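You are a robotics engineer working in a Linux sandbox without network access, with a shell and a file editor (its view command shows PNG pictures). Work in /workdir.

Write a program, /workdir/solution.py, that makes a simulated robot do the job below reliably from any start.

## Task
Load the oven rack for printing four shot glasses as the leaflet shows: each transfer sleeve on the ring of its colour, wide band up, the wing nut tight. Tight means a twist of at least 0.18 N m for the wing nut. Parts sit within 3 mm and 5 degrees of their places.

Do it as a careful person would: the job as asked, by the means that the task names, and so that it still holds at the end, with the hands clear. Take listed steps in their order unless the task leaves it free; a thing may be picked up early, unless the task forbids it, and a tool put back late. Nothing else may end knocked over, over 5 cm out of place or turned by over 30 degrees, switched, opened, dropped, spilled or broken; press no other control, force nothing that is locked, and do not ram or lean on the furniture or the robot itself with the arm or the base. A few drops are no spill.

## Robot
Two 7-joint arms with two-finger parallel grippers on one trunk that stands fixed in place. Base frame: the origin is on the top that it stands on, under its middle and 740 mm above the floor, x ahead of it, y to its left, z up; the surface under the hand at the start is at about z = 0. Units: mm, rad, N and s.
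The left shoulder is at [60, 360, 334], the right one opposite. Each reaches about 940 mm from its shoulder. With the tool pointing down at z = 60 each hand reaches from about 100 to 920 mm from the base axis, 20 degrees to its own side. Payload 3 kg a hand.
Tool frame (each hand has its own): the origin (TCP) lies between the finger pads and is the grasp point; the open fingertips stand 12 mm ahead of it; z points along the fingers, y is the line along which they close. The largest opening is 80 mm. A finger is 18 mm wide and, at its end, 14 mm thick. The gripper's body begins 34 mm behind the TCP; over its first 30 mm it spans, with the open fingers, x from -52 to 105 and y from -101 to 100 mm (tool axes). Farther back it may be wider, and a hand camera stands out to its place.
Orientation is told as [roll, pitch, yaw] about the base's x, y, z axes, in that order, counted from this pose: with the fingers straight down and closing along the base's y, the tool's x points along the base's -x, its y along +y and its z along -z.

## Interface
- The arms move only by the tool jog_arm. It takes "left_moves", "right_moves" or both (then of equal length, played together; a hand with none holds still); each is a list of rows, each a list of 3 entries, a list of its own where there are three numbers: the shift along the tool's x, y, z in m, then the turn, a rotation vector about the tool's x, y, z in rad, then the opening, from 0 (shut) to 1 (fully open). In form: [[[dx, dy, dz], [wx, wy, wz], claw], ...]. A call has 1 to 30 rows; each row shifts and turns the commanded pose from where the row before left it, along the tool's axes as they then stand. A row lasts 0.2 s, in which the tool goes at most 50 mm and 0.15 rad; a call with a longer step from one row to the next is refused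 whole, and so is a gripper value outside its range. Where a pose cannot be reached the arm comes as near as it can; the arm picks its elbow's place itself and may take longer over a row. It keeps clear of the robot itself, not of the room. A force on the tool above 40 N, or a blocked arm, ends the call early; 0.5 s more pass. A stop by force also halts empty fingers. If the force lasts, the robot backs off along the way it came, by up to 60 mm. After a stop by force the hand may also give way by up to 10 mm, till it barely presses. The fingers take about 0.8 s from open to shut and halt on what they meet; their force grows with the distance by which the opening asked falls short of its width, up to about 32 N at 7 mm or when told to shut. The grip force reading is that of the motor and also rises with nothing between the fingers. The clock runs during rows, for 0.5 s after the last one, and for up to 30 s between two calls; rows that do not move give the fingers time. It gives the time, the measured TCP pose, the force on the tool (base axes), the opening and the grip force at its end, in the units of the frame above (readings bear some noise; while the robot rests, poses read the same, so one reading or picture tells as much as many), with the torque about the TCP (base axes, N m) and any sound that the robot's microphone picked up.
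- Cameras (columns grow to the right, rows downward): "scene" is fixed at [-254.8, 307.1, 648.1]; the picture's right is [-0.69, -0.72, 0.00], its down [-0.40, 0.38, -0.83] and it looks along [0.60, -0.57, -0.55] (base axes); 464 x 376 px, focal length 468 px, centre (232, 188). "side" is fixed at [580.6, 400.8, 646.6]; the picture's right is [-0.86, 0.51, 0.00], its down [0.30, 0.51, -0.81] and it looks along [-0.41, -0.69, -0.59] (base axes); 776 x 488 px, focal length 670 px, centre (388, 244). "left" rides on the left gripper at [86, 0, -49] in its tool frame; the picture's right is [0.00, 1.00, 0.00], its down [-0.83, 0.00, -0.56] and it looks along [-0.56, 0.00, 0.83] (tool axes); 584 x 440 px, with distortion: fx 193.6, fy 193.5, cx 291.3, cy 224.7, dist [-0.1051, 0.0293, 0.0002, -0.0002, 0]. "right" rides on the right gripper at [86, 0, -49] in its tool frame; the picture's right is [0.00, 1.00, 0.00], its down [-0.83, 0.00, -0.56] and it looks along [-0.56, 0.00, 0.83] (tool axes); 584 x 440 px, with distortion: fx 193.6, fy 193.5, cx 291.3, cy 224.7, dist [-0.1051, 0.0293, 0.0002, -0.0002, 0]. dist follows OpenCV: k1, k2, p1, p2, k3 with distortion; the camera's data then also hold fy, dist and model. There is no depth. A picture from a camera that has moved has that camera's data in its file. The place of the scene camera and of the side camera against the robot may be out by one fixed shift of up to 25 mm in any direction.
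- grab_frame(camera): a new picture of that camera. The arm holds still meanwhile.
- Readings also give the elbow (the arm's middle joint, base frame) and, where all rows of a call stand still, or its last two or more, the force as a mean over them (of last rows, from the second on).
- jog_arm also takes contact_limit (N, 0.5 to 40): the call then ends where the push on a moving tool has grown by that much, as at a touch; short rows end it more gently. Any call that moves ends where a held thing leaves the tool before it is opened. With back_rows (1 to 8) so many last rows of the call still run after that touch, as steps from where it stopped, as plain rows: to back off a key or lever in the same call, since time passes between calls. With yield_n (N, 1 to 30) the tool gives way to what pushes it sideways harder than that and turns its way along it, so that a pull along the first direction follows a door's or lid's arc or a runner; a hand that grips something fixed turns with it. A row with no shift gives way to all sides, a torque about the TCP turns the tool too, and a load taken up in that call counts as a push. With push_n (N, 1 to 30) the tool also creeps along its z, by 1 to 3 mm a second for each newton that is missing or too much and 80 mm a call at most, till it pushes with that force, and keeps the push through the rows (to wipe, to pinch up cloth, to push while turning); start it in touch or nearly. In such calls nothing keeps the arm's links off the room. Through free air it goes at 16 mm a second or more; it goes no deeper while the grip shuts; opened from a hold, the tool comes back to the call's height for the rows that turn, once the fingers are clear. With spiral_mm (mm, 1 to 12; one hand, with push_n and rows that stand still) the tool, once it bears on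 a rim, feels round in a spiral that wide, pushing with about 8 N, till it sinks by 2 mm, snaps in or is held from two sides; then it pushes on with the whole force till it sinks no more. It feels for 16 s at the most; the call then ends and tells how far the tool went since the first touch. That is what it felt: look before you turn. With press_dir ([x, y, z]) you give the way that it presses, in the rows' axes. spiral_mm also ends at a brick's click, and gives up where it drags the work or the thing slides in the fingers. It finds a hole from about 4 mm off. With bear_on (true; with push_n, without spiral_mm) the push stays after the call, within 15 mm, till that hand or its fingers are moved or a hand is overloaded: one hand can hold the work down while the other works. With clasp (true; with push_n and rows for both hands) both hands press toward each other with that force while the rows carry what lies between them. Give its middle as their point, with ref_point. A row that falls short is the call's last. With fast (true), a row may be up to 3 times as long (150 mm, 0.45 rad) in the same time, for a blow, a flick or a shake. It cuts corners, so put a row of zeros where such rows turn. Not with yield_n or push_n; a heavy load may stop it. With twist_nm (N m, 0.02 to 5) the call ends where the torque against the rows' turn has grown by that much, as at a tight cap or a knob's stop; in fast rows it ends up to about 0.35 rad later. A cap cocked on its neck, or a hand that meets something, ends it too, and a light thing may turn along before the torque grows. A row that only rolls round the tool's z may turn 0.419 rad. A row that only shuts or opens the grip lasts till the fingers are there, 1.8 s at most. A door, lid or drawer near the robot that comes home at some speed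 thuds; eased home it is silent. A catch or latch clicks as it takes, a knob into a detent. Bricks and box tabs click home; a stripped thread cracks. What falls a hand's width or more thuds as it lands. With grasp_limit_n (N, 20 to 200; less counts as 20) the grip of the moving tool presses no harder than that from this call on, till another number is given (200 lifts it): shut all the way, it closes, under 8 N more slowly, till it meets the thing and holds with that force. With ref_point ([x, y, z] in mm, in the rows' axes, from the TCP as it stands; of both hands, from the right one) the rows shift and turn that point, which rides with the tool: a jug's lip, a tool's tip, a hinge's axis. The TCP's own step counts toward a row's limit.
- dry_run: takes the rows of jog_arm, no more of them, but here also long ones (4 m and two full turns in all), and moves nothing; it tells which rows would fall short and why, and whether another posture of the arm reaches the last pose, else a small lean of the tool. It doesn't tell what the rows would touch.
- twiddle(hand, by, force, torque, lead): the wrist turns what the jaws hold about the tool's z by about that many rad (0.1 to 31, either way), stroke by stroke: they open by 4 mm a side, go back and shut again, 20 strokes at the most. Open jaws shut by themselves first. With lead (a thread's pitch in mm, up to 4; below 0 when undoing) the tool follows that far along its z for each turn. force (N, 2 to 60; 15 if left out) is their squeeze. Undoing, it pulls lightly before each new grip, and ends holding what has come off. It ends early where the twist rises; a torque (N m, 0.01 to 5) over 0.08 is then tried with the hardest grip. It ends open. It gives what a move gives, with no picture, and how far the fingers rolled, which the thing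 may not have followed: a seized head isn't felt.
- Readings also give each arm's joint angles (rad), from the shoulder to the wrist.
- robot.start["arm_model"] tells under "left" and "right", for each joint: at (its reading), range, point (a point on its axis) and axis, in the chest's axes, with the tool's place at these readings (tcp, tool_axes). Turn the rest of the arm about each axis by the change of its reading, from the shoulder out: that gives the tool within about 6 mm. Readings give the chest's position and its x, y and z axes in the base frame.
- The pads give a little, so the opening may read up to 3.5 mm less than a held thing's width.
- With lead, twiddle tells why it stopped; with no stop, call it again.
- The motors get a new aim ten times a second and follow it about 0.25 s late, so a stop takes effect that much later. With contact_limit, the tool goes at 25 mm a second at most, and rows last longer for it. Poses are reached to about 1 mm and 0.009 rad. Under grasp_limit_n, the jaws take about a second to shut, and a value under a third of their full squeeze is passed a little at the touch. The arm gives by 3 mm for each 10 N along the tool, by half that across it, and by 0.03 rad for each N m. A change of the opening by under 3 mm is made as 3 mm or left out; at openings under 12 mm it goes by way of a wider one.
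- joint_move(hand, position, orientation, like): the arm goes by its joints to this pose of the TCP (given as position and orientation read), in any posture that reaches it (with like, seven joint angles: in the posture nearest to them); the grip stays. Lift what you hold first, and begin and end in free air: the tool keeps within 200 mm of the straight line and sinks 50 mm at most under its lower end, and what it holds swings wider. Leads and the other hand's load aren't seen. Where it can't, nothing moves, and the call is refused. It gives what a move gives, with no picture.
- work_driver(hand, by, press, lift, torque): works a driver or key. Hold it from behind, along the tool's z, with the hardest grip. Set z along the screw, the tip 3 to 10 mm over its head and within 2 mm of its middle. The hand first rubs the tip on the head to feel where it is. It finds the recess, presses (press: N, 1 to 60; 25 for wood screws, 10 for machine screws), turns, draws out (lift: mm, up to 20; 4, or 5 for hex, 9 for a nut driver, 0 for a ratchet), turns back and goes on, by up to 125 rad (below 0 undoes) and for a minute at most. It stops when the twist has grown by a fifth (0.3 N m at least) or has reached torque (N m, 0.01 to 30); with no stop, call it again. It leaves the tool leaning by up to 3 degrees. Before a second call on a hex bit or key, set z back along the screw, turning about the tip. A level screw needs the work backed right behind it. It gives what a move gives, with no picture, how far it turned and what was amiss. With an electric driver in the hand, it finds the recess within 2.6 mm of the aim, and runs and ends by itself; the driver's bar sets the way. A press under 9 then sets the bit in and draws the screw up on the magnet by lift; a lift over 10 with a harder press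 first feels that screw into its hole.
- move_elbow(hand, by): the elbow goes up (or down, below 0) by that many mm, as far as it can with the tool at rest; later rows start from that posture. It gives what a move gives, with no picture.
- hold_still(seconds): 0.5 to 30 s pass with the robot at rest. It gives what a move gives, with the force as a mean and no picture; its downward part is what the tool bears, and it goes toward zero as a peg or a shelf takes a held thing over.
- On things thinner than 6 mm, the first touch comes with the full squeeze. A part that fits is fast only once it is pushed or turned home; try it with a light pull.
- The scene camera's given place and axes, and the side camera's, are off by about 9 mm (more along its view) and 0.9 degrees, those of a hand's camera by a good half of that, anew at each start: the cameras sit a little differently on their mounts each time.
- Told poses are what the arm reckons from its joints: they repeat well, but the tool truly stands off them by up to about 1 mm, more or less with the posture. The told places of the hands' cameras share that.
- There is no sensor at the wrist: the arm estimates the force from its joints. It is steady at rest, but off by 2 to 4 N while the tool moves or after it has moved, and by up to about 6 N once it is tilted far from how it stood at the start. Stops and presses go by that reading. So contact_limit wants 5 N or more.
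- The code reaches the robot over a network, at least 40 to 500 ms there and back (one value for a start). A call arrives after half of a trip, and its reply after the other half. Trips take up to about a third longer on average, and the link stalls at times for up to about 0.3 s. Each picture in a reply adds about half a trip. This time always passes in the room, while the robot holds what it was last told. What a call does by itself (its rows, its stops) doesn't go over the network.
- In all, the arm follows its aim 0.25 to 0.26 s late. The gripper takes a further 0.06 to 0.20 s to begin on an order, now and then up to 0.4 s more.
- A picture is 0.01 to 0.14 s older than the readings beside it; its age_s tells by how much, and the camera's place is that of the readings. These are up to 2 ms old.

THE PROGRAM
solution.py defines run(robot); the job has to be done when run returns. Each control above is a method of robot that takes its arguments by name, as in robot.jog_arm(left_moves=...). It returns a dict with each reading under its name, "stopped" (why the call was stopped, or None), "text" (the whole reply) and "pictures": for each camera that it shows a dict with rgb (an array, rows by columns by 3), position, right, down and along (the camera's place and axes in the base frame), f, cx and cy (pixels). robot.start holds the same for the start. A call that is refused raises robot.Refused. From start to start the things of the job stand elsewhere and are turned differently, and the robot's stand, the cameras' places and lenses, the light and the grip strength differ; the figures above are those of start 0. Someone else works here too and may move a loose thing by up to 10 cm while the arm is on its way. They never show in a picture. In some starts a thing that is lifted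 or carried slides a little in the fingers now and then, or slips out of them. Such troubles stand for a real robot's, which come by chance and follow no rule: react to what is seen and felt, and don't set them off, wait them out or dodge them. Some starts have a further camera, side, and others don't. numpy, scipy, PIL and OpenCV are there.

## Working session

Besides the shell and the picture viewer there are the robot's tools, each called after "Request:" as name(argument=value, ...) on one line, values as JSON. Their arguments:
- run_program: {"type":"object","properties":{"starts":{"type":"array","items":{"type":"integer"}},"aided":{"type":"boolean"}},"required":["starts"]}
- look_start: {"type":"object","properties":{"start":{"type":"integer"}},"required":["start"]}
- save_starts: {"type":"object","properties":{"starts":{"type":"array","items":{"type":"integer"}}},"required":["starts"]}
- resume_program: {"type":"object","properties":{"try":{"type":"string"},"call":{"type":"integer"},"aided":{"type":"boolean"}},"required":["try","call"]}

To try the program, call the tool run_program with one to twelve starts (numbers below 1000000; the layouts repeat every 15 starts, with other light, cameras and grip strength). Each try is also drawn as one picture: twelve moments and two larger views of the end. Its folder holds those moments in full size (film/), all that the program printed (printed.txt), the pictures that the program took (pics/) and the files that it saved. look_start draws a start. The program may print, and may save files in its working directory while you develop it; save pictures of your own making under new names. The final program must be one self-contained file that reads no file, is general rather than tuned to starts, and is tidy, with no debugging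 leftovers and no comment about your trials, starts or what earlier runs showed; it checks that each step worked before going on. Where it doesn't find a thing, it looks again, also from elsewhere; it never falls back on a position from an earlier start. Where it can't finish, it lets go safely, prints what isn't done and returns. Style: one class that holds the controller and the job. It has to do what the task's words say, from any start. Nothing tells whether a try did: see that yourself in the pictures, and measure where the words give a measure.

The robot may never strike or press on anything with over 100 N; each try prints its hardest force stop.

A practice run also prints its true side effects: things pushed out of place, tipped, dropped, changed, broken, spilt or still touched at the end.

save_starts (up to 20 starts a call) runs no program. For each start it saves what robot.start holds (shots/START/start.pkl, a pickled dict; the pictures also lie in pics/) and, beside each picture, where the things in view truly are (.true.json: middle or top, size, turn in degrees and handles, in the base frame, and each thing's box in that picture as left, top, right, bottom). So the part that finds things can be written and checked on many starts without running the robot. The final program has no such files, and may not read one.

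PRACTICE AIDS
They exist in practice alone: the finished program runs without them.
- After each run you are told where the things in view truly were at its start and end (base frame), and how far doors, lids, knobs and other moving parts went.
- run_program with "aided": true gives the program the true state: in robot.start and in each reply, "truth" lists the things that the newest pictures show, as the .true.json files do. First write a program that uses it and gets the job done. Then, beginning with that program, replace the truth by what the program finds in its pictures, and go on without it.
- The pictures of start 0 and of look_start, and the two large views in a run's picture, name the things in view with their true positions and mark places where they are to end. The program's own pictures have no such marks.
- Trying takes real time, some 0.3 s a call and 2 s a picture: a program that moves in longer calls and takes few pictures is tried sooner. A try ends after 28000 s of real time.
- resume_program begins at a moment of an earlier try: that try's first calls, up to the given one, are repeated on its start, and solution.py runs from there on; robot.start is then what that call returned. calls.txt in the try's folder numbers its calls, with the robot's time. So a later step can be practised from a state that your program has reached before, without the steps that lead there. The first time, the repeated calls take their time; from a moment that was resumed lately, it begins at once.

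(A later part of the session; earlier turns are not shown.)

```bash
cd /workdir && cat src/e_job.py
```

```text
    # ---- handling one part ----

    def carry_to(self, foot, yaw, **options):
        """Moves the hand straight so that its part is square to the table at a place; False if it does not get there."""
        axes = turn(2, yaw) @ turn(1, self.held.lean) @ self.held.axes.T
        tcp = foot - axes @ self.held.foot
        return self.line(tcp, axes, **options) and length(self.pose()[0] - tcp) < 4

    def held_pose(self):
        tcp, axes = self.pose()
        return tcp + axes @ self.held.foot, axes @ self.held.axes

    def hangs(self):
        """Whether the fingers still have their part."""
        return abs(self.reading('width') - self.held.sort.width) < 3.5 and self.reading('finger_force') > 1.2

    def has_slid(self):
        return (PADS - self.held.foot) @ self.held.axes[:, 2] > self.held.sort.hold + 4

    def measure_held(self, view):
        """Finds how the part sits in the fingers."""
        held, (tcp, tool), view = self.held, self.pose(), copy(view)
        up, view.load = held.axes[:, 2], NO_BALLS
        frame = np.stack([np.cross((0, 1, 0), up), (0, 1, 0), up], 1)
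        spread = (2, 1, 1, .5, 1.5, .001 if held.name in ROUND else 2)

        def in_hand(p):
            spin = Rotation.from_rotvec(frame @ p[3:] / 50).as_matrix()
            return PADS + spin @ (held.foot - PADS) + frame @ p[:3], spin @ held.axes

        def fit(guess):
            def stage(p):
                foot, axes = in_hand(guess + p)
                return view, tcp + tool @ foot, tool @ axes

            fitted, quality = match([(held.name, NO_BALLS, stage)], spread, SEARCH)
            return quality, guess + fitted

        quality, change = fit(np.zeros(6))
        if quality < .55:
            fits = [fit(np.array([0, 0, drop, 0, tilt, 0.])) for drop in range(5, -21, -5) for tilt in (-10, 0, 10)]
            merits = [found - .004 * abs(p[2]) - .012 * abs(p[4]) for found, p in fits]
            if max(merits) > quality + .04:
                quality, change = fit(fits[np.argmax(merits)][1])
        if quality > .33:
            held.foot, held.axes = in_hand(change)

    def sight(self, part):
        """Looks whether a loose part is still about where it was, and takes over its place."""
        found = self.refit(part, [self.look()], (6, 4, 2.5, 1.5))
        if found.quality > .35:
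            put(part, found.foot, found.axes)
        return found.quality > .35

    def fetch(self, part, hold):
        """Takes a part from the table; True once it hangs in the fingers at the hover."""
        sort, way, axes = hold.sort, hold.pick, attitude(hold.pick.yaw, hold.pick.pitch)
        if not self.travel(way.q):
            return False
        self.grip(sort.opening)
        grasp, start = thing(part.name, PADS, part.yaw, part.lean), part.yaw
        grasp.axes, grasp.sort = axes.T @ grasp.axes, sort
        grasp.foot = PADS - sort.hold * grasp.axes[:, 2] - (0, hold.side * sort.aside, 0)

        def reach(height, **options):
            tool = part.axes @ grasp.axes.T
            tcp = part.foot + height * UP - tool @ grasp.foot
            return self.line(tcp, tool, **options) and length(self.pose()[0] - tcp) < 4

        care = dict(contact_limit=10) if self.leeway else {}
        there = self.sight(part) and reach(25, **care) and self.sight(part) and reach(22, **care) and reach(0, contact_limit=7)
        self.held = grasp
        if there:
            self.grip(sort.squeeze)
            there = self.hangs()
        if not there:
            self.grip(sort.opening)
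        foot = self.held_pose()[0]
        self.carry_to(np.array([*foot[:2], max(foot[2], clear_height(part))]), part.yaw, step=8.)
        self.carry_to(way.hover, start)
        if there and self.hangs():
            self.parts = [other for other in self.parts if other is not part]
            self.measure_held(self.look())
            return True
        self.held = None
        return False

    def aim(self, seat):
        """Measures the rack and the held part in one picture; gives the place for its foot, or None if the rack is gone."""
        view = self.look()
        self.measure_held(view)
        rack = self.refit(self.rack, [view], (6, 4, 2.5, 1.5), rise=1)
        rings = self.rack.foot + np.vstack(SHAPES['rack'].rims) @ self.rack.axes.T
        if rack.quality > .4:
            self.move_rack(rack)
        elif in_sight(view, rings, self.blockers()).mean() > .25:
            return None
        return self.goal(self.held.name, seat).foot

    def insert(self, seat, yaw):
        """Lowers the held part onto its peg or rod; True once it is down."""
        sort = SORTS[self.held.name]
        for attempt in range(4):
            for _ in range(4):
                foot = self.aim(seat)
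                if foot is None or not self.hangs():
                    return False
                above = foot + (sort.entry + 7 - sort.seat) * UP
                now, axes = self.held_pose()
                if length((now - above) * (1, 1, .1)) < .5 and length(axes[:2, 2]) < .02:
                    break
                self.carry_to(above, yaw)
            down = foot + (sort.release - sort.seat) * UP
            if self.carry_to(above - 11 * UP, yaw, step=2.5, contact_limit=6):
                self.carry_to(down - 1.5 * UP, yaw, contact_limit=6)
            elif attempt and not sort.soft:
                self.jog([(np.zeros(3), np.zeros(3))] * 3, push_n=8, spiral_mm=3, press_dir=(-UP @ self.pose()[1]).tolist())
                self.measure_held(self.look())
                self.carry_to(self.held_pose()[0], yaw)
            if self.held_pose()[0][2] < down[2] + min((sort.entry - sort.release) / 3, 7):
                return True
            self.carry_to(above, yaw, step=8.)
        return False

    def stand(self, foot, yaw):
        """Lowers the held part onto the table; True once it is down."""
        self.measure_held(self.look())
        self.carry_to(foot + 25 * UP, yaw)
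        self.carry_to(foot - UP, yaw, contact_limit=6)
        return self.held_pose()[0][2] < foot[2] + 20

    def deliver(self, part, goal, way, yaw):
        """Takes the held part to a place, lets go of it there and draws back; True if it is seen there."""
        sort = self.held.sort
        if not (self.travel(way.q) and self.hangs()):
            return False
        self.held.lean = goal.lean
        down = self.insert(goal.seat, yaw) if goal.seat else self.stand(goal.foot, yaw)
        foot = self.held_pose()[0]
        if down:
            self.grip(sort.opening)
        self.carry_to(np.array([*foot[:2], max(foot[2], clear_height(goal))]), yaw)
        self.carry_to(way.hover, yaw)
        if not down:
            return False
        self.held, part.seat, part.lean = None, goal.seat, goal.lean
        view, foot[2] = self.look(), goal.foot[2]
        spins = np.arange(-12, 12) * np.pi / 48 if part.name == 'cross' else [0.]
        found = max((self.refit(thing(part.name, foot, yaw + spin, goal.lean), [view]) for spin in spins),
                    key=lambda fit: fit.quality)
        put(part, foot, found.axes)
        self.parts.append(part)
        return found.quality > .25

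    def transfer(self, part, goal, hold):
        """Takes a part to a place on the rack or on the table, else back; True if it is seen at the goal."""
        yaw = hold.place.yaw + part.yaw - hold.pick.yaw
        if part.name == 'cross':
            yaw = yaw - fold(yaw - goal.yaw, np.pi / 2)
        if self.fetch(part, hold) and self.has_slid() and self.deliver(part, copy(part), hold.pick, part.yaw):
            self.fetch(part, hold)
        way = hold.place if self.held else hold.pick
        if self.held and self.deliver(part, goal, way, yaw):
            return True
        self.mishaps.append(way.q)
        if self.held and self.hangs():
            self.deliver(part, copy(part), hold.pick, part.yaw)
        if self.held and self.hangs():
            raise Unfinished(f'a {part.name} could not be put down')
        self.held = None
        self.grip(hold.sort.opening)
        return False

    def free_spots(self, part):
        """Places amid those where parts have stood, well apart and in easy reach, with the most room around them."""
        spots = table_points(0, 10).reshape(-1, 3)
        hull = cv2.convexHull(np.float32(self.ground))
        known = np.array([cv2.pointPolygonTest(hull, spot[:2], True) for spot in spots]) > -25
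        spots = spots[known & (abs(length((spots - SHOULDER)[:, :2]) - 350) < 130) & (self.off_rack(spots) > 45)]
        room = self.room_gap(np.hstack([spots + 40 * UP, np.zeros((len(spots), 1))])[:, None], self.posts(part))
        chosen = []
        for spot in spots[np.argsort(-room)][:(room > SORTS[part.name].radius + 15).sum()]:
            if all(length(spot - other) > 40 for other in chosen):
                chosen.append(spot)
        return chosen[:12]

    def access(self, part, options, posts):
        """How well the hand gets at a part, summed over some holds."""
        return sum(np.clip(max(way.ease for way in self.strokes(part, hold, posts)), 0, .5) for hold in options)

    def relay(self, part, goal, least):
        """A free spot from where a part can be taken in a better hold, and the hold to get it there; or None.

        A part on its side is stood up, or else laid down where it can be stood up from.
        """
        stands = [thing(part.name, spot, np.arctan2(*(spot - SHOULDER)[1::-1])) for spot in self.free_spots(part)]
        stops = [(stand, goal) for stand in stands]
        posts = self.posts(part)
        if not stands or self.access(part, holds(part), posts) <= least / 2:
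            return None
        if part.lean:
            upright = max(stands, key=lambda stand: self.access(stand, holds(part)[:4], posts))
            beds = [lying(part.name, stand.foot, yaw) for stand in stands for yaw in YAWS[::4]]
            stops += [(bed, upright) for bed in beds if self.room_gap(balls_of(bed), posts) > 5]
        for stop, end in stops:
            first = self.plan_transfer(part, stop)
            if first and first.ease > least:
                second = self.plan_transfer(stop, end, part)
                if second and second.ease > least:
                    return stop, first
        return None

    def plan_nudge(self, part, posts):
        """The way to push a part that lies on its side to where it can be taken, with the shut fingers."""
        best, sort = SimpleNamespace(ease=0.), SORTS[part.name]
        for distance, quarter in product((30, 55, 85), range(4)) if part.lean else ():
            push = heading(part.yaw + quarter * np.pi / 2)
            beds = [lying(part.name, middle_of(part) + share * distance * push, part.yaw) for share in (.4, .7, 1)]
            if min(self.room_gap(balls_of(bed), posts) for bed in beds) < self.leeway + 2:
                continue
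            access = self.access(beds[-1], holds(part), posts)
            extent, corner = (sort.radius, 2) if quarter % 2 else (sort.height / 2, 9)
            edge = middle_of(part) * (1, 1, 0) - extent * push + 22 * UP
            for pitch in np.radians([0, 25, 42, 58]) if access > best.ease else ():
                behind, ahead = edge - (17 + corner + 14 * pitch) * push, edge + (distance - 12) * push
                points = np.array([behind + 140 * UP, behind, ahead, ahead + 110 * UP])
                axes = attitude(YAWS, pitch)
                ease, q = self.postures(np.tile(points, (len(YAWS), 1, 1)), axes, 0, posts)
                clear = ball_gap(placed(hand_balls(self.hand, 0), axes, behind), balls_of(part)) > corner
                ease = np.minimum(ease, access) * clear
                if ease.max() > best.ease:
                    best = SimpleNamespace(ease=ease.max(), q=q[ease.argmax()], axes=axes[ease.argmax()], points=points)
        return best

    def nudge(self, part):
        """Pushes a part that lies on its side into the open; False if there is no way to."""
        way = self.plan_nudge(part, self.posts(part))
        if way.ease < .04:
            return False
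        self.mishaps.append(way.q)
        if self.travel(way.q):
            self.grip(0)
            if self.line(way.points[1], way.axes, contact_limit=7):
                self.line(way.points[2], way.axes, contact_limit=7)
            self.line(self.pose()[0] + 110 * UP)
        return True

    def plan_clearing(self, part):
        """A loose neighbour that keeps the hand from a part, a free spot for it, and the hold; or None."""
        others = sorted((other for other in self.parts if not other.seat and other is not part),
                        key=lambda other: length(other.foot - middle_of(part)))
        rooms = [self.posts(part, *others[:count]) for count in range(5)]
        gains = np.diff([self.access(part, holds(part), posts) or self.plan_nudge(part, posts).ease for posts in rooms])
        for other in (other for other, gain in zip(others, gains) if gain > .15):
            for spot in self.free_spots(other):
                stop = thing(other.name, spot, other.yaw)
                hold = length(spot - middle_of(part)) > 160 and self.plan_transfer(other, stop)
                if hold:
                    return other, stop, hold
        return None

    def shift_rack(self, to):
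        """Lifts the rack a little by its rod and stands it at a place close by; True if it is seen afterwards."""
        best = (.15,)
        posts = self.posts()
        posts = posts[length(posts[:, :2] - self.rack.foot[:2]) > 8]
        for pitch in np.radians([34, 26, 42, 50]):
            axes = attitude(YAWS, pitch)
            pads = np.array([(*self.rack.foot[:2], 150), (*self.rack.foot[:2], ROD_HOLD), (*to, ROD_HOLD), (*to, 150)])
            ease, q = self.postures(pads - apply(axes, PADS)[:, None], axes, 30, posts)
            best = max(best, (ease.max(), axes[ease.argmax()], q[ease.argmax()]), key=lambda option: option[0])
        if len(best) == 1 or not self.travel(best[2]):
            return True
        self.grip(30)
        if not self.sight_rack():
            return False
        start, there, lead = self.rack.foot, np.array([*to, 0.]), ROD_HOLD * UP - best[1] @ PADS
        if self.line(start + lead + 30 * UP, best[1]) and self.line(start + lead, best[1], contact_limit=7):
            self.grip(0, grasp_limit_n=20)
            if self.grip(0, grasp_limit_n=200) > 4:
                self.line(start + lead + 7 * UP, step=3.)
                self.line(there + lead + 7 * UP, step=4.)
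                self.line(there + lead - UP, step=2.)
            self.grip(30)
        foot = (self.pose()[0] - lead) * (1, 1, 0)
        self.line(foot + lead + 45 * UP, best[1])
        self.shifted = self.shifted + (foot - start)[:2]
        self.move_rack(thing('rack', foot, self.rack.yaw))
        return self.sight_rack()

    def sight_rack(self):
        rack = self.refit(self.rack, [self.look()], (8, 6, 4, 2.5, 1.5))
        if rack.quality > .4:
            self.move_rack(rack)
        return rack.quality > .4

    # ---- the wing nut ----

    def right_nut(self, nut):
        """Takes a tipped nut by the tips of its wings and sets it down nearer to upright, or at least better turned."""
        posts, wings = self.posts(nut), nut.axes[:, 0]
        yaw = np.arctan2(-wings[0], wings[1])
        yaw += np.pi * (nut.axes[:, 2] @ heading(yaw) < 0)
        pivot = nut.foot + 16 * nut.axes[:, 2] - 20 * abs(wings[2]) * UP
        spot = [*self.free_spots(nut), pivot][0]

        def ways(floor, yaws, pitch):
            axes = attitude(yaws, np.radians(pitch))
            balls = placed(hand_balls(self.hand, 60), axes[0], np.zeros(3))
            tcp = floor + (3 - (balls[:, 2] - balls[:, 3]).min()) * UP
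            ease, q = self.postures(np.tile([tcp + 130 * UP, tcp], (len(yaws), 1, 1)), axes, 60, posts)
            return [SimpleNamespace(tcp=tcp, axes=axes[k], ease=ease[k], q=q[k]) for k in range(len(yaws))]

        for backward, before, after in RIGHTINGS:
            pick, = ways(pivot, [yaw + np.pi * backward], before)
            if pick.ease < .1:
                continue
            pairs = zip(ways(spot, YAWS, after), ways(spot, YAWS + np.pi * (1 - backward), RIGHTINGS[0][1]))
            place, _ = max(pairs, key=lambda pair: min(pair[0].ease, .5) + .3 * np.clip(pair[1].ease, 0, 1))
            if place.ease > .1 and self.travel(pick.q):
                break
        else:
            return
        self.grip(60)
        if self.line(pick.tcp + 25 * UP, pick.axes) and self.line(pick.tcp, pick.axes, contact_limit=7):
            for opening in (60, 0):
                self.opening[self.hand] = opening
                self.jog([(np.zeros(3), np.zeros(3))] * 7, push_n=6)
        self.line(self.pose()[0] + 130 * UP)
        if 10 < self.reading('width') < 50 and self.travel(place.q):
            self.line(place.tcp, place.axes, contact_limit=6)
            self.grip(60)
            self.line(place.tcp + 130 * UP)

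    def plan_turning(self, nut):
        """The yaw and posture above the nut from which the hand, pointing down, can roll by half a turn."""
        points = np.tile(nut.foot + np.outer([75, 16, 8], UP), (len(YAWS), 1, 1))
        posts = self.posts(nut)
        ease, q = self.postures(points, attitude(YAWS, 0), 56, posts[length(posts[:, :2] - nut.foot[:2]) > 8], np.pi + .1)
        return SimpleNamespace(ease=ease.max(), q=q[ease.argmax()], yaw=YAWS[ease.argmax()])

    def nut_views(self, way):
        """Three pictures over half a turn of the hand above the nut."""
        if not self.travel(way.q):
            raise Unfinished('the hand has no way to the wing nut')
        views = [self.look()]
        for _ in range(2):
            self.roll(np.pi / 2)
            views.append(self.look())
        return views

    def spot_nut(self, views):
        """The nut's height and yaw on its rod, by its colour."""
        yaws, feet = np.arange(0, np.pi, .05), self.rack.foot + np.outer(np.arange(92, 122, .5), UP)
        points = feet[:, None, None] + BRASS @ inverse(turn(2, yaws))
        score = np.mean([sample(likeness(chroma(view.rgb) - view.white, 'brass').astype(np.float32), project(view, points))
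                         for view in views], (0, 3))
        height, yaw = np.unravel_index(cv2.GaussianBlur(score, (0, 0), 1.5).argmax(), score.shape)
        if score[height, yaw] < .6:
            raise Unfinished('the wing nut is not to be seen on its rod')
        return thing('nut', feet[height], yaws[yaw], seat='rod')

    def run_down(self, tcp, spare):
        """Turns the nut by half turns until it holds the twist twice running. spare: the roll left for the first stroke."""
        stalls, twist = 0, 0.
        for _ in range(40):
            if self.grip(0) < 10:
                break
            made = self.roll(spare, .13, twist_nm=.3)
            stalls = stalls + 1 if self.now['stopped'] and made < .25 else 0
            if self.now['stopped']:
                made += self.roll(min(spare - made, .1), .05)
            spare, loaded = spare - made, self.reading('wrist_torque')[2]
            self.grip(56)
            before, twist = twist, loaded - self.reading('wrist_torque')[2]
            if before > SNUG and twist > TIGHT and made < 1 or stalls == 4:
                return True
            if spare < .1:
                spare -= self.roll(-np.pi)
                self.line(tcp, attitude(self.reading('orientation')[2], 0))
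        self.grip(56)
        return False

    def tighten(self):
        """Tightens the wing nut with the left hand, which has the room to roll above it."""
        if not self.travel(AWAY):
            raise Unfinished('the right arm cannot make room at the wing nut')
        self.hand = 'left'
        way = self.plan_turning(next(part for part in self.parts if part.name == 'nut'))
        if way.ease <= 0:
            raise Unfinished('the hand has no room to turn the wing nut')
        self.grip(56)
        views = self.nut_views(way)
        self.find_rack(views)
        nut = loose = self.spot_nut(views)
        for _ in range(3):
            spare = (nut.yaw - way.yaw) % np.pi
            self.roll(-spare)
            tcp, axes = self.on_rack(0, 0, NUT_SEAT + 15.5), attitude(way.yaw + spare - np.pi, 0)
            tight = self.line(tcp + 32 * UP, axes) and self.line(tcp, axes, contact_limit=7) and self.run_down(tcp, spare)
            self.line(self.pose()[0] + 65 * UP)
            nut = self.spot_nut(self.nut_views(way))
            if tight and nut.foot[2] < max(NUT_SEAT + 2, loose.foot[2] - 6):
                return
        raise Unfinished('the wing nut is not tight')

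    # ---- the job ----

    def seats(self, name):
        """The places of a sort on the rack, the nearest to the arm first."""
        if name in ('cross', 'nut'):
            return ['rod']
        return sorted(PEGS, key=lambda colour: length((self.on_rack(*PEGS[colour], 0) - SHOULDER)[:2]))

    def goal(self, name, seat):
        return thing(name, self.on_rack(*PEGS.get(seat, (0, 0)), SORTS[name].seat),
                     self.rack.yaw + np.pi / 4 * (name == 'cross'), seat=seat)

    def in_place(self, part):
        """Whether a part is on its seat, and the cross square over the glasses."""
        return part.seat and (part.name != 'cross' or abs(fold(part.yaw - self.goal('cross', 'rod').yaw, np.pi / 2)) < ASKEW)

    def open_seats(self, name):
        taken = [part.seat for part in self.parts if part.name == name and self.in_place(part)]
        return [seat for seat in self.seats(name) if seat not in taken]

    def plan_next(self, name):
        """The handiest transfer that brings a part of a sort nearer to one of the open seats; or None."""
        loose = sorted((part for part in self.parts if part.name == name and not self.in_place(part)),
                       key=lambda part: -length((part.foot - SHOULDER)[:2]))
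        pairs = [(part, self.goal(name, seat)) for seat in self.open_seats(name)
                 for part in loose if part.colour in (False, seat)]
        if not pairs:
            return None
        options = []
        for part, goal in pairs if name == 'sleeve' else pairs[:len(loose)]:
            hold = None if part.lean and name == 'wrap' else self.plan_transfer(part, goal)
            options.append((hold.ease if hold else -1, part, goal, hold))
            if options[-1][0] > .5:
                break
        ease, part, goal, hold = max(options, key=lambda option: option[0])
        if ease < .25 and not part.seat:
            goal, hold = self.relay(part, goal, max(ease + .15, 0)) or (goal, hold)
        return (part, goal, hold) if hold else self.plan_clearing(part)

    def load_next(self, name):
        """Makes the next transfer, at need with less than the usual margins; False if the table has to be surveyed."""
        for part in self.parts:
            if part.lean and part.name == name == 'nut':
                self.right_nut(part)
                return False
        for leeway in (0., 2., 4.):
            self.leeway = leeway
            plan = self.plan_next(name)
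            done = plan and self.transfer(*plan)
            if plan or any(self.nudge(part) for part in self.parts if part.name == name):
                break
        self.leeway = 0.
        return done

    def inspect(self, name):
        """Whether all parts of a sort are seen on their seats from around the rack."""
        views = self.views_from(RACK_STATIONS, self.rack.foot)
        return all(self.shows(part, views) for part in self.parts if part.name == name)

    def load_all(self, name):
        """One step of the leaflet."""
        to = self.plan_rack_shift() if name != 'nut' else None
        if to is not None and not self.shift_rack(to):
            self.survey()
        setbacks = 0
        for _ in range(20):
            if not self.open_seats(name):
                if name == 'nut' or self.inspect(name):
                    return
            elif self.load_next(name):
                continue
            setbacks += 1
            if setbacks > 7:
                break
            self.survey(name)
            if not self.open_seats(name):
                return
        raise Unfinished(f'a {name} is not to be seen' if self.missing(name) else f'a {name} would not go on the rack')

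    def withdraw(self):
        """Stands down whatever is still held and takes the hand out of the way."""
        if self.held and self.hangs():
            self.line(self.pose()[0] - self.held_pose()[0][2] * UP, contact_limit=6)
            self.grip(self.held.sort.opening)
        self.held, tcp = None, self.pose()[0]
        self.line(np.array([*tcp[:2], max(tcp[2], 180)]), contact_limit=15)
        self.travel(PARKED)

    def run(self):
        steps = ['the glasses', 'the sleeves', 'the wraps', 'the cross', 'the wing nut', 'tightening it']
        try:
            for hand in SIDE:
                self.hand = hand
                self.line(np.array([*self.pose()[0][:2], max(self.pose()[0][2], 380)]))
            self.travel(PARKED)
            self.hand = 'right'
            self.survey()
            for name in SORTS:
                self.load_all(name)
                steps.pop(0)
            self.tighten()
            print('The rack is loaded and the wing nut is tight.')
        except (Unfinished, self.robot.Refused) as reason:
            print(f'Stopped: {reason}. Not done: {", ".join(steps)}.')
        self.withdraw()
```

```bash
cd /workdir && cat src/c_see.py src/c_init.py src/f_tail.py
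```

```text
    # ---- seeing ----

    def look(self):
        """A picture from the hand's camera, with all that is needed to measure in it."""
        picture = self.robot.grab_frame(camera=self.hand)['pictures'][self.hand]
        rgb = cv2.GaussianBlur(picture['rgb'].astype(np.float32), (0, 0), .6)
        shade = np.log(rgb + 20)
        tcp, axes = self.pose()
        finger = FINGER + [0, self.reading('width') / 2, 0, 1.5]
        robot = [placed(np.vstack([finger, finger * [1, -1, 1, 1]]), axes, tcp), self.other_arm()]
        robot += arm_balls(self.hand, self.reading('joint angles'))[:3]
        told = Rotation.from_matrix(np.stack([picture[key] for key in ('right', 'down', 'along')], 1)).as_matrix()
        view = SimpleNamespace(
            rgb=rgb, told=(picture['position'], told), focal=(picture['f'], picture['fy']), dist=picture['dist'],
            centre=(picture['cx'] - .5, picture['cy'] - .5), robot=np.vstack(robot), load=placed(self.load(), axes, tcp),
            floor=np.median(length(shade[2:] - shade[:-2])), grey=np.median(rgb[::4, ::4]),
            white=np.median(chroma(rgb[::4, ::4]), (0, 1)))
        return remount(view, self.mount[self.hand])

    def views_from(self, stations, origin=(0, 0, 0)):
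        """Pictures from those stations (x, y, z, yaw, pitch in degrees) that the hand can get to."""
        views = []
        for x, y, z, yaw, pitch in stations:
            axes = attitude(np.radians(yaw + np.array([0, -12, 12])), np.radians(pitch))
            points = (np.add(origin, (x, y, z)) - axes @ EYE)[:, None]
            ease, q = self.postures(points, axes, self.opening[self.hand], self.posts())
            if ease.max() > .3 and self.travel(q[(ease - [0, .2, .2]).argmax()]):
                views.append(self.look())
        return views

    def blockers(self, *left_out):
        """The balls of all known parts that may hide something."""
        return np.vstack([NO_BALLS] + [balls_of(part) for part in self.parts
                                       if not any(part is other for other in left_out)])

    def refit(self, item, views, reaches=(4, 2.5, 1.5), rise=.001, tilt=.001):
        """A copy of a thing, moved to where the pictures show it, with the quality of the fit."""
        def stage(view):
            return lambda p: (view, item.foot + p[:3], Rotation.from_rotvec(p[3:] / 50).as_matrix() @ item.axes)

        blockers, found = self.blockers(item), copy(item)
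        views = sorted((view for view in views if in_sight(view, item.foot[None] + 10 * UP)[0]),
                       key=lambda view: length(view.eye - item.foot))[:8] or views[:1]
        spread = (8, 8, rise, tilt, tilt, 8 if item.lean or item.name not in ROUND else .001)
        fitted, found.quality = match([(item.name, blockers, stage(view)) for view in views], spread, reaches)
        put(found, *stage(None)(fitted)[1:])
        return found

    def spot_rack(self, views):
        """Where the four coloured rings most likely lie."""
        layers = [from_above(view, PLATE) for view in views]
        tint = blend([(chroma(rgb) - view.white, weight) for view, (rgb, weight) in zip(views, layers)])
        rings = {}
        for colour in PEGS:
            like = likeness(tint, colour).astype(np.float32)
            rings[colour] = cv2.filter2D(like, -1, disc(24, 36)) - cv2.filter2D(like, -1, disc(39, 47))
        best = (-1, None)
        for yaw in np.radians(np.arange(0, 360, 2)):
            scores = np.array([np.roll(rings[colour], -np.rint(turn(2, yaw)[:2, :2] @ peg / CELL).astype(int), (0, 1))
                               for colour, peg in PEGS.items()])
            score = scores.mean(0) + scores.min(0)
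            if score.max() > best[0]:
                best = score.max(), thing('rack', next(peaks(score, 1, 0))[0], fold(yaw))
        return best[1]

    def calibrate(self, rack, views):
        """Fits the rack, with its load, and the camera's seat on the hand together; False if they are not borne out."""
        def stage(view, item, mount):
            return lambda p: (remount(view, mount + p[3:]),
                              rack.foot + (*p[:2], 0) + turn(2, p[2] / 100) @ (item.foot - rack.foot),
                              turn(2, p[2] / 100) @ item.axes)

        before, fits = self.rack, []
        self.move_rack(rack)
        items = [rack] + [part for part in self.parts if part.seat and part.name in ('wrap', 'cross')]
        for tilt in [np.zeros(3), *circle(3.5, 0, count=8)]:
            mount = self.mount[self.hand] + (0, 0, 0, *tilt)
            sights = [(item.name, self.blockers(item), stage(view, item, mount)) for view in views for item in items]
            fits.append((*match(sights, [30] * 3 + [10] * 3 + [2] * 3, (8, 6, 4, 3, 2, 1.5, 1.5)), mount))
            if fits[-1][1] > .55:
                break
        fitted, quality, mount = max(fits, key=lambda fit: fit[1])
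        if quality < .4:
            self.move_rack(before)
            return False
        self.mount[self.hand] = mount + fitted[3:]
        self.move_rack(thing('rack', rack.foot + (*fitted[:2], 0), rack.yaw + fitted[2] / 100))
        views[:] = [remount(view, self.mount[self.hand]) for view in views]
        return True

    def find_rack(self, views):
        return len(views) > 2 and (self.rack and self.calibrate(self.rack, views) or self.calibrate(self.spot_rack(views), views))

    def move_rack(self, rack):
        """Takes over a new place of the rack, for all that sits on it too."""
        for part in self.parts:
            if part.seat:
                change = rack.axes @ self.rack.axes.T
                put(part, rack.foot + change @ (part.foot - self.rack.foot), change @ part.axes)
        self.rack = rack

    def spot_parts(self, views, name, count):
        """Up to so many parts of a sort that stand on the table: by rim and colour, then by their whole outline."""
        z = {'cross': 2., 'nut': 12.}.get(name, SORTS[name].height)
        inside = blend([(np.dstack([chroma(rgb) - view.white, rgb.mean(2) / view.grey]), weight)
                        for view in views for rgb, weight in [from_above(view, z)]])
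        inside = cv2.filter2D(inside.astype(np.float32), -1, disc(0, .8 * SORTS[name].radius))
        tint, grey = inside[..., :2], inside[..., 2]
        colours = np.array([likeness(tint, colour) for colour in PEGS])
        suits = {'glass': (grey > .6) & (length(tint) < .25), 'sleeve': colours.max(0) > .3,
                 'nut': likeness(tint, 'brass') > .3}.get(name, (grey < .75) & (length(tint) < .3))
        yaws, field = [0.] if name in ROUND else np.arange(0, 2 * np.pi / SORTS[name].fold, .08), edges_from_above(views, z)
        scores = np.array([outline_score(field, thing(name, (0, 0, 0), yaw)) for yaw in yaws])
        score = scores.max(0) * (suits & (self.off_rack(table_points(0)) > 5))
        turned, colour, found, kept = scores.argmax(0), colours.argmax(0), [], []
        for foot, cell in peaks(score, count + 3, 25):
            part = self.refit(thing(name, foot, yaws[turned[cell]], colour=name == 'sleeve' and list(PEGS)[colour[cell]]), views)
            part.quality += .3 * score[cell]
            if score[cell] > .2 and part.quality > .57:
                found.append(part)
        for part in sorted(found, key=lambda part: -part.quality):
            if all(length(part.foot - other.foot) > 25 and (not part.colour or part.colour != other.colour) for other in kept):
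                kept.append(part)
        return kept[:count]

    def spot_fallen(self, views, name):
        """A round part that lies on its side, if there is one; takes more pictures of its ends."""
        sort, places = SORTS[name], table_points(0)
        yaws, field = np.arange(0, np.pi, .07), edges_from_above(views, sort.radius)
        scores = np.array([outline_score(field, lying(name, (0, 0), yaw)) for yaw in yaws])
        taken = np.vstack([self.blockers(), self.clutter[self.clutter[:, 3] > 2 * sort.radius + 12]])[:, :2]
        free = (cKDTree(taken).query(places[..., :2])[0] > sort.radius + 4) & (places[..., 1] > self.wall + sort.radius - 8)
        near = cKDTree(self.ground).query(places[..., :2])[0] < 130
        score, turned = scores.max(0) * (free & near & (self.off_rack(places) > -20)), scores.argmax(0)
        colour = name == 'sleeve' and min(set(PEGS) - {part.colour for part in self.parts})
        found = []
        for (middle, cell), along in product(peaks(score, 16, 12), (-12, 0, 12)):
            yaw, propped = yaws[turned[cell]], dict(rise=6, tilt=4) if self.off_rack(middle) < 45 else {}
            found.append(self.refit(lying(name, middle + along * heading(yaw), yaw, colour), views, SEARCH, **propped))
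        part = max(found, key=lambda part: part.quality)
        if part.quality < .42:
            return []
        views += self.views_from([(*out * heading(part.yaw)[:2], z, 0, 34) for out, z in END_STATIONS], middle_of(part))
        part = self.refit(part, views)
        return [max(part, end_for_end(part), key=lambda way: self.topness(way, views))] if part.quality > .5 else []

    def spot_dropped_nut(self, views):
        """The nut in whatever way it has come to lie, if it is there: by its colour, then by its outline."""
        brass = blend([(likeness(chroma(rgb) - view.white, 'brass')[..., None], weight)
                       for view in views for rgb, weight in [from_above(view, 10)]])
        score, found = cv2.filter2D(brass[..., 0], -1, disc(0, 14)), []
        for (middle, cell), yaw, lean in product(peaks(score, 2, 40), YAWS[::4], np.radians([0, 90, 126, 170])):
            nut = thing('nut', middle, yaw, lean)
            put(nut, middle + 10 * (UP - nut.axes[:, 2]), nut.axes @ turn(2, np.pi / 2))
            found.append(self.refit(nut, views, SEARCH, rise=4, tilt=10))
            found[-1].quality += 2 * score[cell]
        nut = max(found, key=lambda fit: fit.quality)
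        nut.lean = np.arccos(nut.axes[2, 2]) if nut.axes[2, 2] < .85 else 0.
        return [nut] if nut.quality > 1.4 else []

    def walls(self, part, views, heights):
        """The chroma and the brightness of a round part's wall at some heights, for each picture that shows it there."""
        for view in views:
            eye = (view.eye - part.foot) @ part.axes - heights[-1] * UP
            rim = (SORTS[part.name].radius + .5) * heading(np.arctan2(eye[1], eye[0]) + np.linspace(-.4, .4, 5))
            points = part.foot + (rim + np.outer(heights, UP)[:, None]) @ part.axes.T
            seen = in_sight(view, points, self.blockers(part))
            if length(eye[:2]) > .3 * length(eye) and seen.mean() > .6:
                rgb = sample(view.rgb, project(view, points))[seen]
                yield chroma(rgb) - view.white, rgb.max(-1).mean() / view.grey

    def topness(self, part, views):
        """How much a lying part's top looks like one: a sleeve has its wide band there, a glass no shadowed mouth."""
        if part.name == 'sleeve':
            return np.median([length(tint).mean() - .5 for tint, _ in self.walls(part, views, BAND)] or 0)
        points, marks = part.foot + np.array([[(x, y, 80) for y in (-5, 0, 5)] for x in (-8, 10)]) @ part.axes.T, []
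        for view in views:
            ray = view.eye - points[0, 1]
            if ray @ part.axes[:, 2] > .3 * length(ray) and in_sight(view, points, self.blockers()).all():
                upper, lower = sample(view.rgb, project(view, points))
                marks.append(np.log(upper.mean() / lower.mean()))
        return np.median(marks or 0)

    def shows(self, part, views):
        """Whether the pictures bear out a part on its seat: a sleeve by its wide band, a wrap by its dark, plain wall."""
        if part.name == 'sleeve':
            return np.median([likeness(tint, part.seat).mean() for tint, _ in self.walls(part, views, BAND)] or 1) > .25
        if part.name == 'wrap':
            return np.median([light + 2 * length(tint).mean() for tint, light in self.walls(part, views, MOTIF)] or 0) < .75
        return self.refit(part, views, rise=3).quality > .35

    def off_rack(self, points):
        return (abs((points - self.rack.foot) @ self.rack.axes)[..., :2] - PLATE_HALF).max(-1)

    def find_wall(self, views):
        """The first long line on the table beyond the rack and the parts, else a line just beyond them."""
        outermost = min(item.foot[1] for item in self.parts + [self.rack])
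        field, places = edges_from_above(views, 0), table_points(0)
        lines = cv2.blur(-field[abs(places[:, 0, 0] - 300) < 220, :, 0].mean(0)[None], (3, 1))[0]
        lines[places[0, :, 1] > outermost - 25] = 0
        return places[0, lines.argmax(), 1] + 3 if lines.max() > .4 else outermost - 45

    def map_clutter(self, views):
        """Upright posts that cover all else that stands on the table; specks in the air are left out."""
        clouds = [stereo(view, sorted(views, key=lambda other: length(other.eye - view.eye)
                                      + 200 * length(other.axes[:, 2] - view.axes[:, 2]))[1:5]) for view in views]
        sure = [cloud[cKDTree(np.vstack(clouds[:k] + clouds[k + 1:])).query(cloud, 4)[0][:, -1] < 7]
                for k, cloud in enumerate(clouds)]
        points = np.vstack(sure)
        points = points[(points[:, 2] > 12) & (self.off_rack(points) > 14) & (points[:, 1] > self.wall + 25)
                        & (length(points[:, :2] - SHOULDER[:2]) > 130) & (length(points[:, :2] + SHOULDER[:2] * (-1, 1)) > 130)]
        known = self.blockers()
        points = points[(length(points[:, None, :2] - known[:, :2]) - known[:, 3]).min(1, initial=99) > 13]
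        points = points[cKDTree(points).query(points, 12)[0][:, -1] < 15]
        uncovered, posts = points[np.argsort(-points[:, 2])], []
        while len(uncovered):
            x, y, z = uncovered[0]
            radius = 6 + z / 16
            if np.ptp(points[length(points[:, :2] - (x, y)) < 3 * radius], axis=0).max() > z / 4:
                posts.append((x, y, radius, z + 3))
            uncovered = uncovered[length(uncovered[:, :2] - (x, y)) > 1.4 * radius]
        return np.reshape(posts, (-1, 4))

    def survey(self, doubted=None):
        """Finds the rack, the loose parts and all that is in the way, each time from somewhat different places.

        doubted: a sort whose seated parts have to be seen again.
        """
        self.parts = [part for part in self.parts if part.seat]
        self.clutter, offset = np.vstack([self.clutter, UNSEEN]), self.random.uniform(-20, 20, 3) * bool(self.rack)
        views = self.views_from(HIGH_STATIONS, offset)
        if not self.find_rack(views):
            views += self.views_from(SPARE_STATIONS, offset)
            if not self.find_rack(views):
                raise Unfinished('the rack is not to be seen')
        high = len(views)
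        views += self.views_from(RACK_STATIONS, self.rack.foot)
        self.calibrate(self.rack, views)
        self.parts = [part for part in self.parts if part.name != doubted or self.shows(part, views)]
        for spare in (SPARE_STATIONS, ()):
            self.parts = [part for part in self.parts if part.seat]
            if doubted == 'nut' and self.missing('nut'):
                self.parts += self.spot_dropped_nut(views)
            for name in ('sleeve', 'wrap', 'cross', 'nut', 'glass'):
                self.parts += self.spot_parts(views, name, self.missing(name)) if self.missing(name) else []
            if not any(map(self.missing, SORTS)):
                break
            views += self.views_from(spare, offset)
        for part in self.parts:
            if not part.seat:
                found = self.refit(part, views, (2, 1.5))
                propped = self.refit(part, views, (8, 6, 4, 2.5, 1.5), rise=8, tilt=8)
                if propped.quality > found.quality + .12 and propped.foot[2] > 2:
                    found = propped
                put(part, found.foot, found.axes)
                self.ground = np.vstack([self.ground, part.foot[:2]])
        self.wall = self.find_wall(views)
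        self.clutter = self.map_clutter(views[:high])
        for name in filter(self.missing, ROUND):
            self.parts += self.spot_fallen(views, name)
            self.clutter = self.map_clutter(views[:high])

    def missing(self, name):
        return len(self.seats(name)) - sum(part.name == name for part in self.parts)


class RackLoader:
    """The controller and the job. One hand works at a time."""

    def __init__(self, robot):
        self.robot, self.now = robot, robot.start
        self.hand, self.held = 'right', None
        self.opening = {hand: 80. for hand in SIDE}
        self.mount = {hand: np.zeros(6) for hand in SIDE}
        self.random = np.random.default_rng(0)
        self.rack, self.parts, self.clutter, self.wall = None, [], UNSEEN, -570.
        self.shifted, self.ground, self.mishaps, self.leeway = np.zeros(2), np.zeros((0, 2)), [], 0.


def run(robot):
    RackLoader(robot).run()
```

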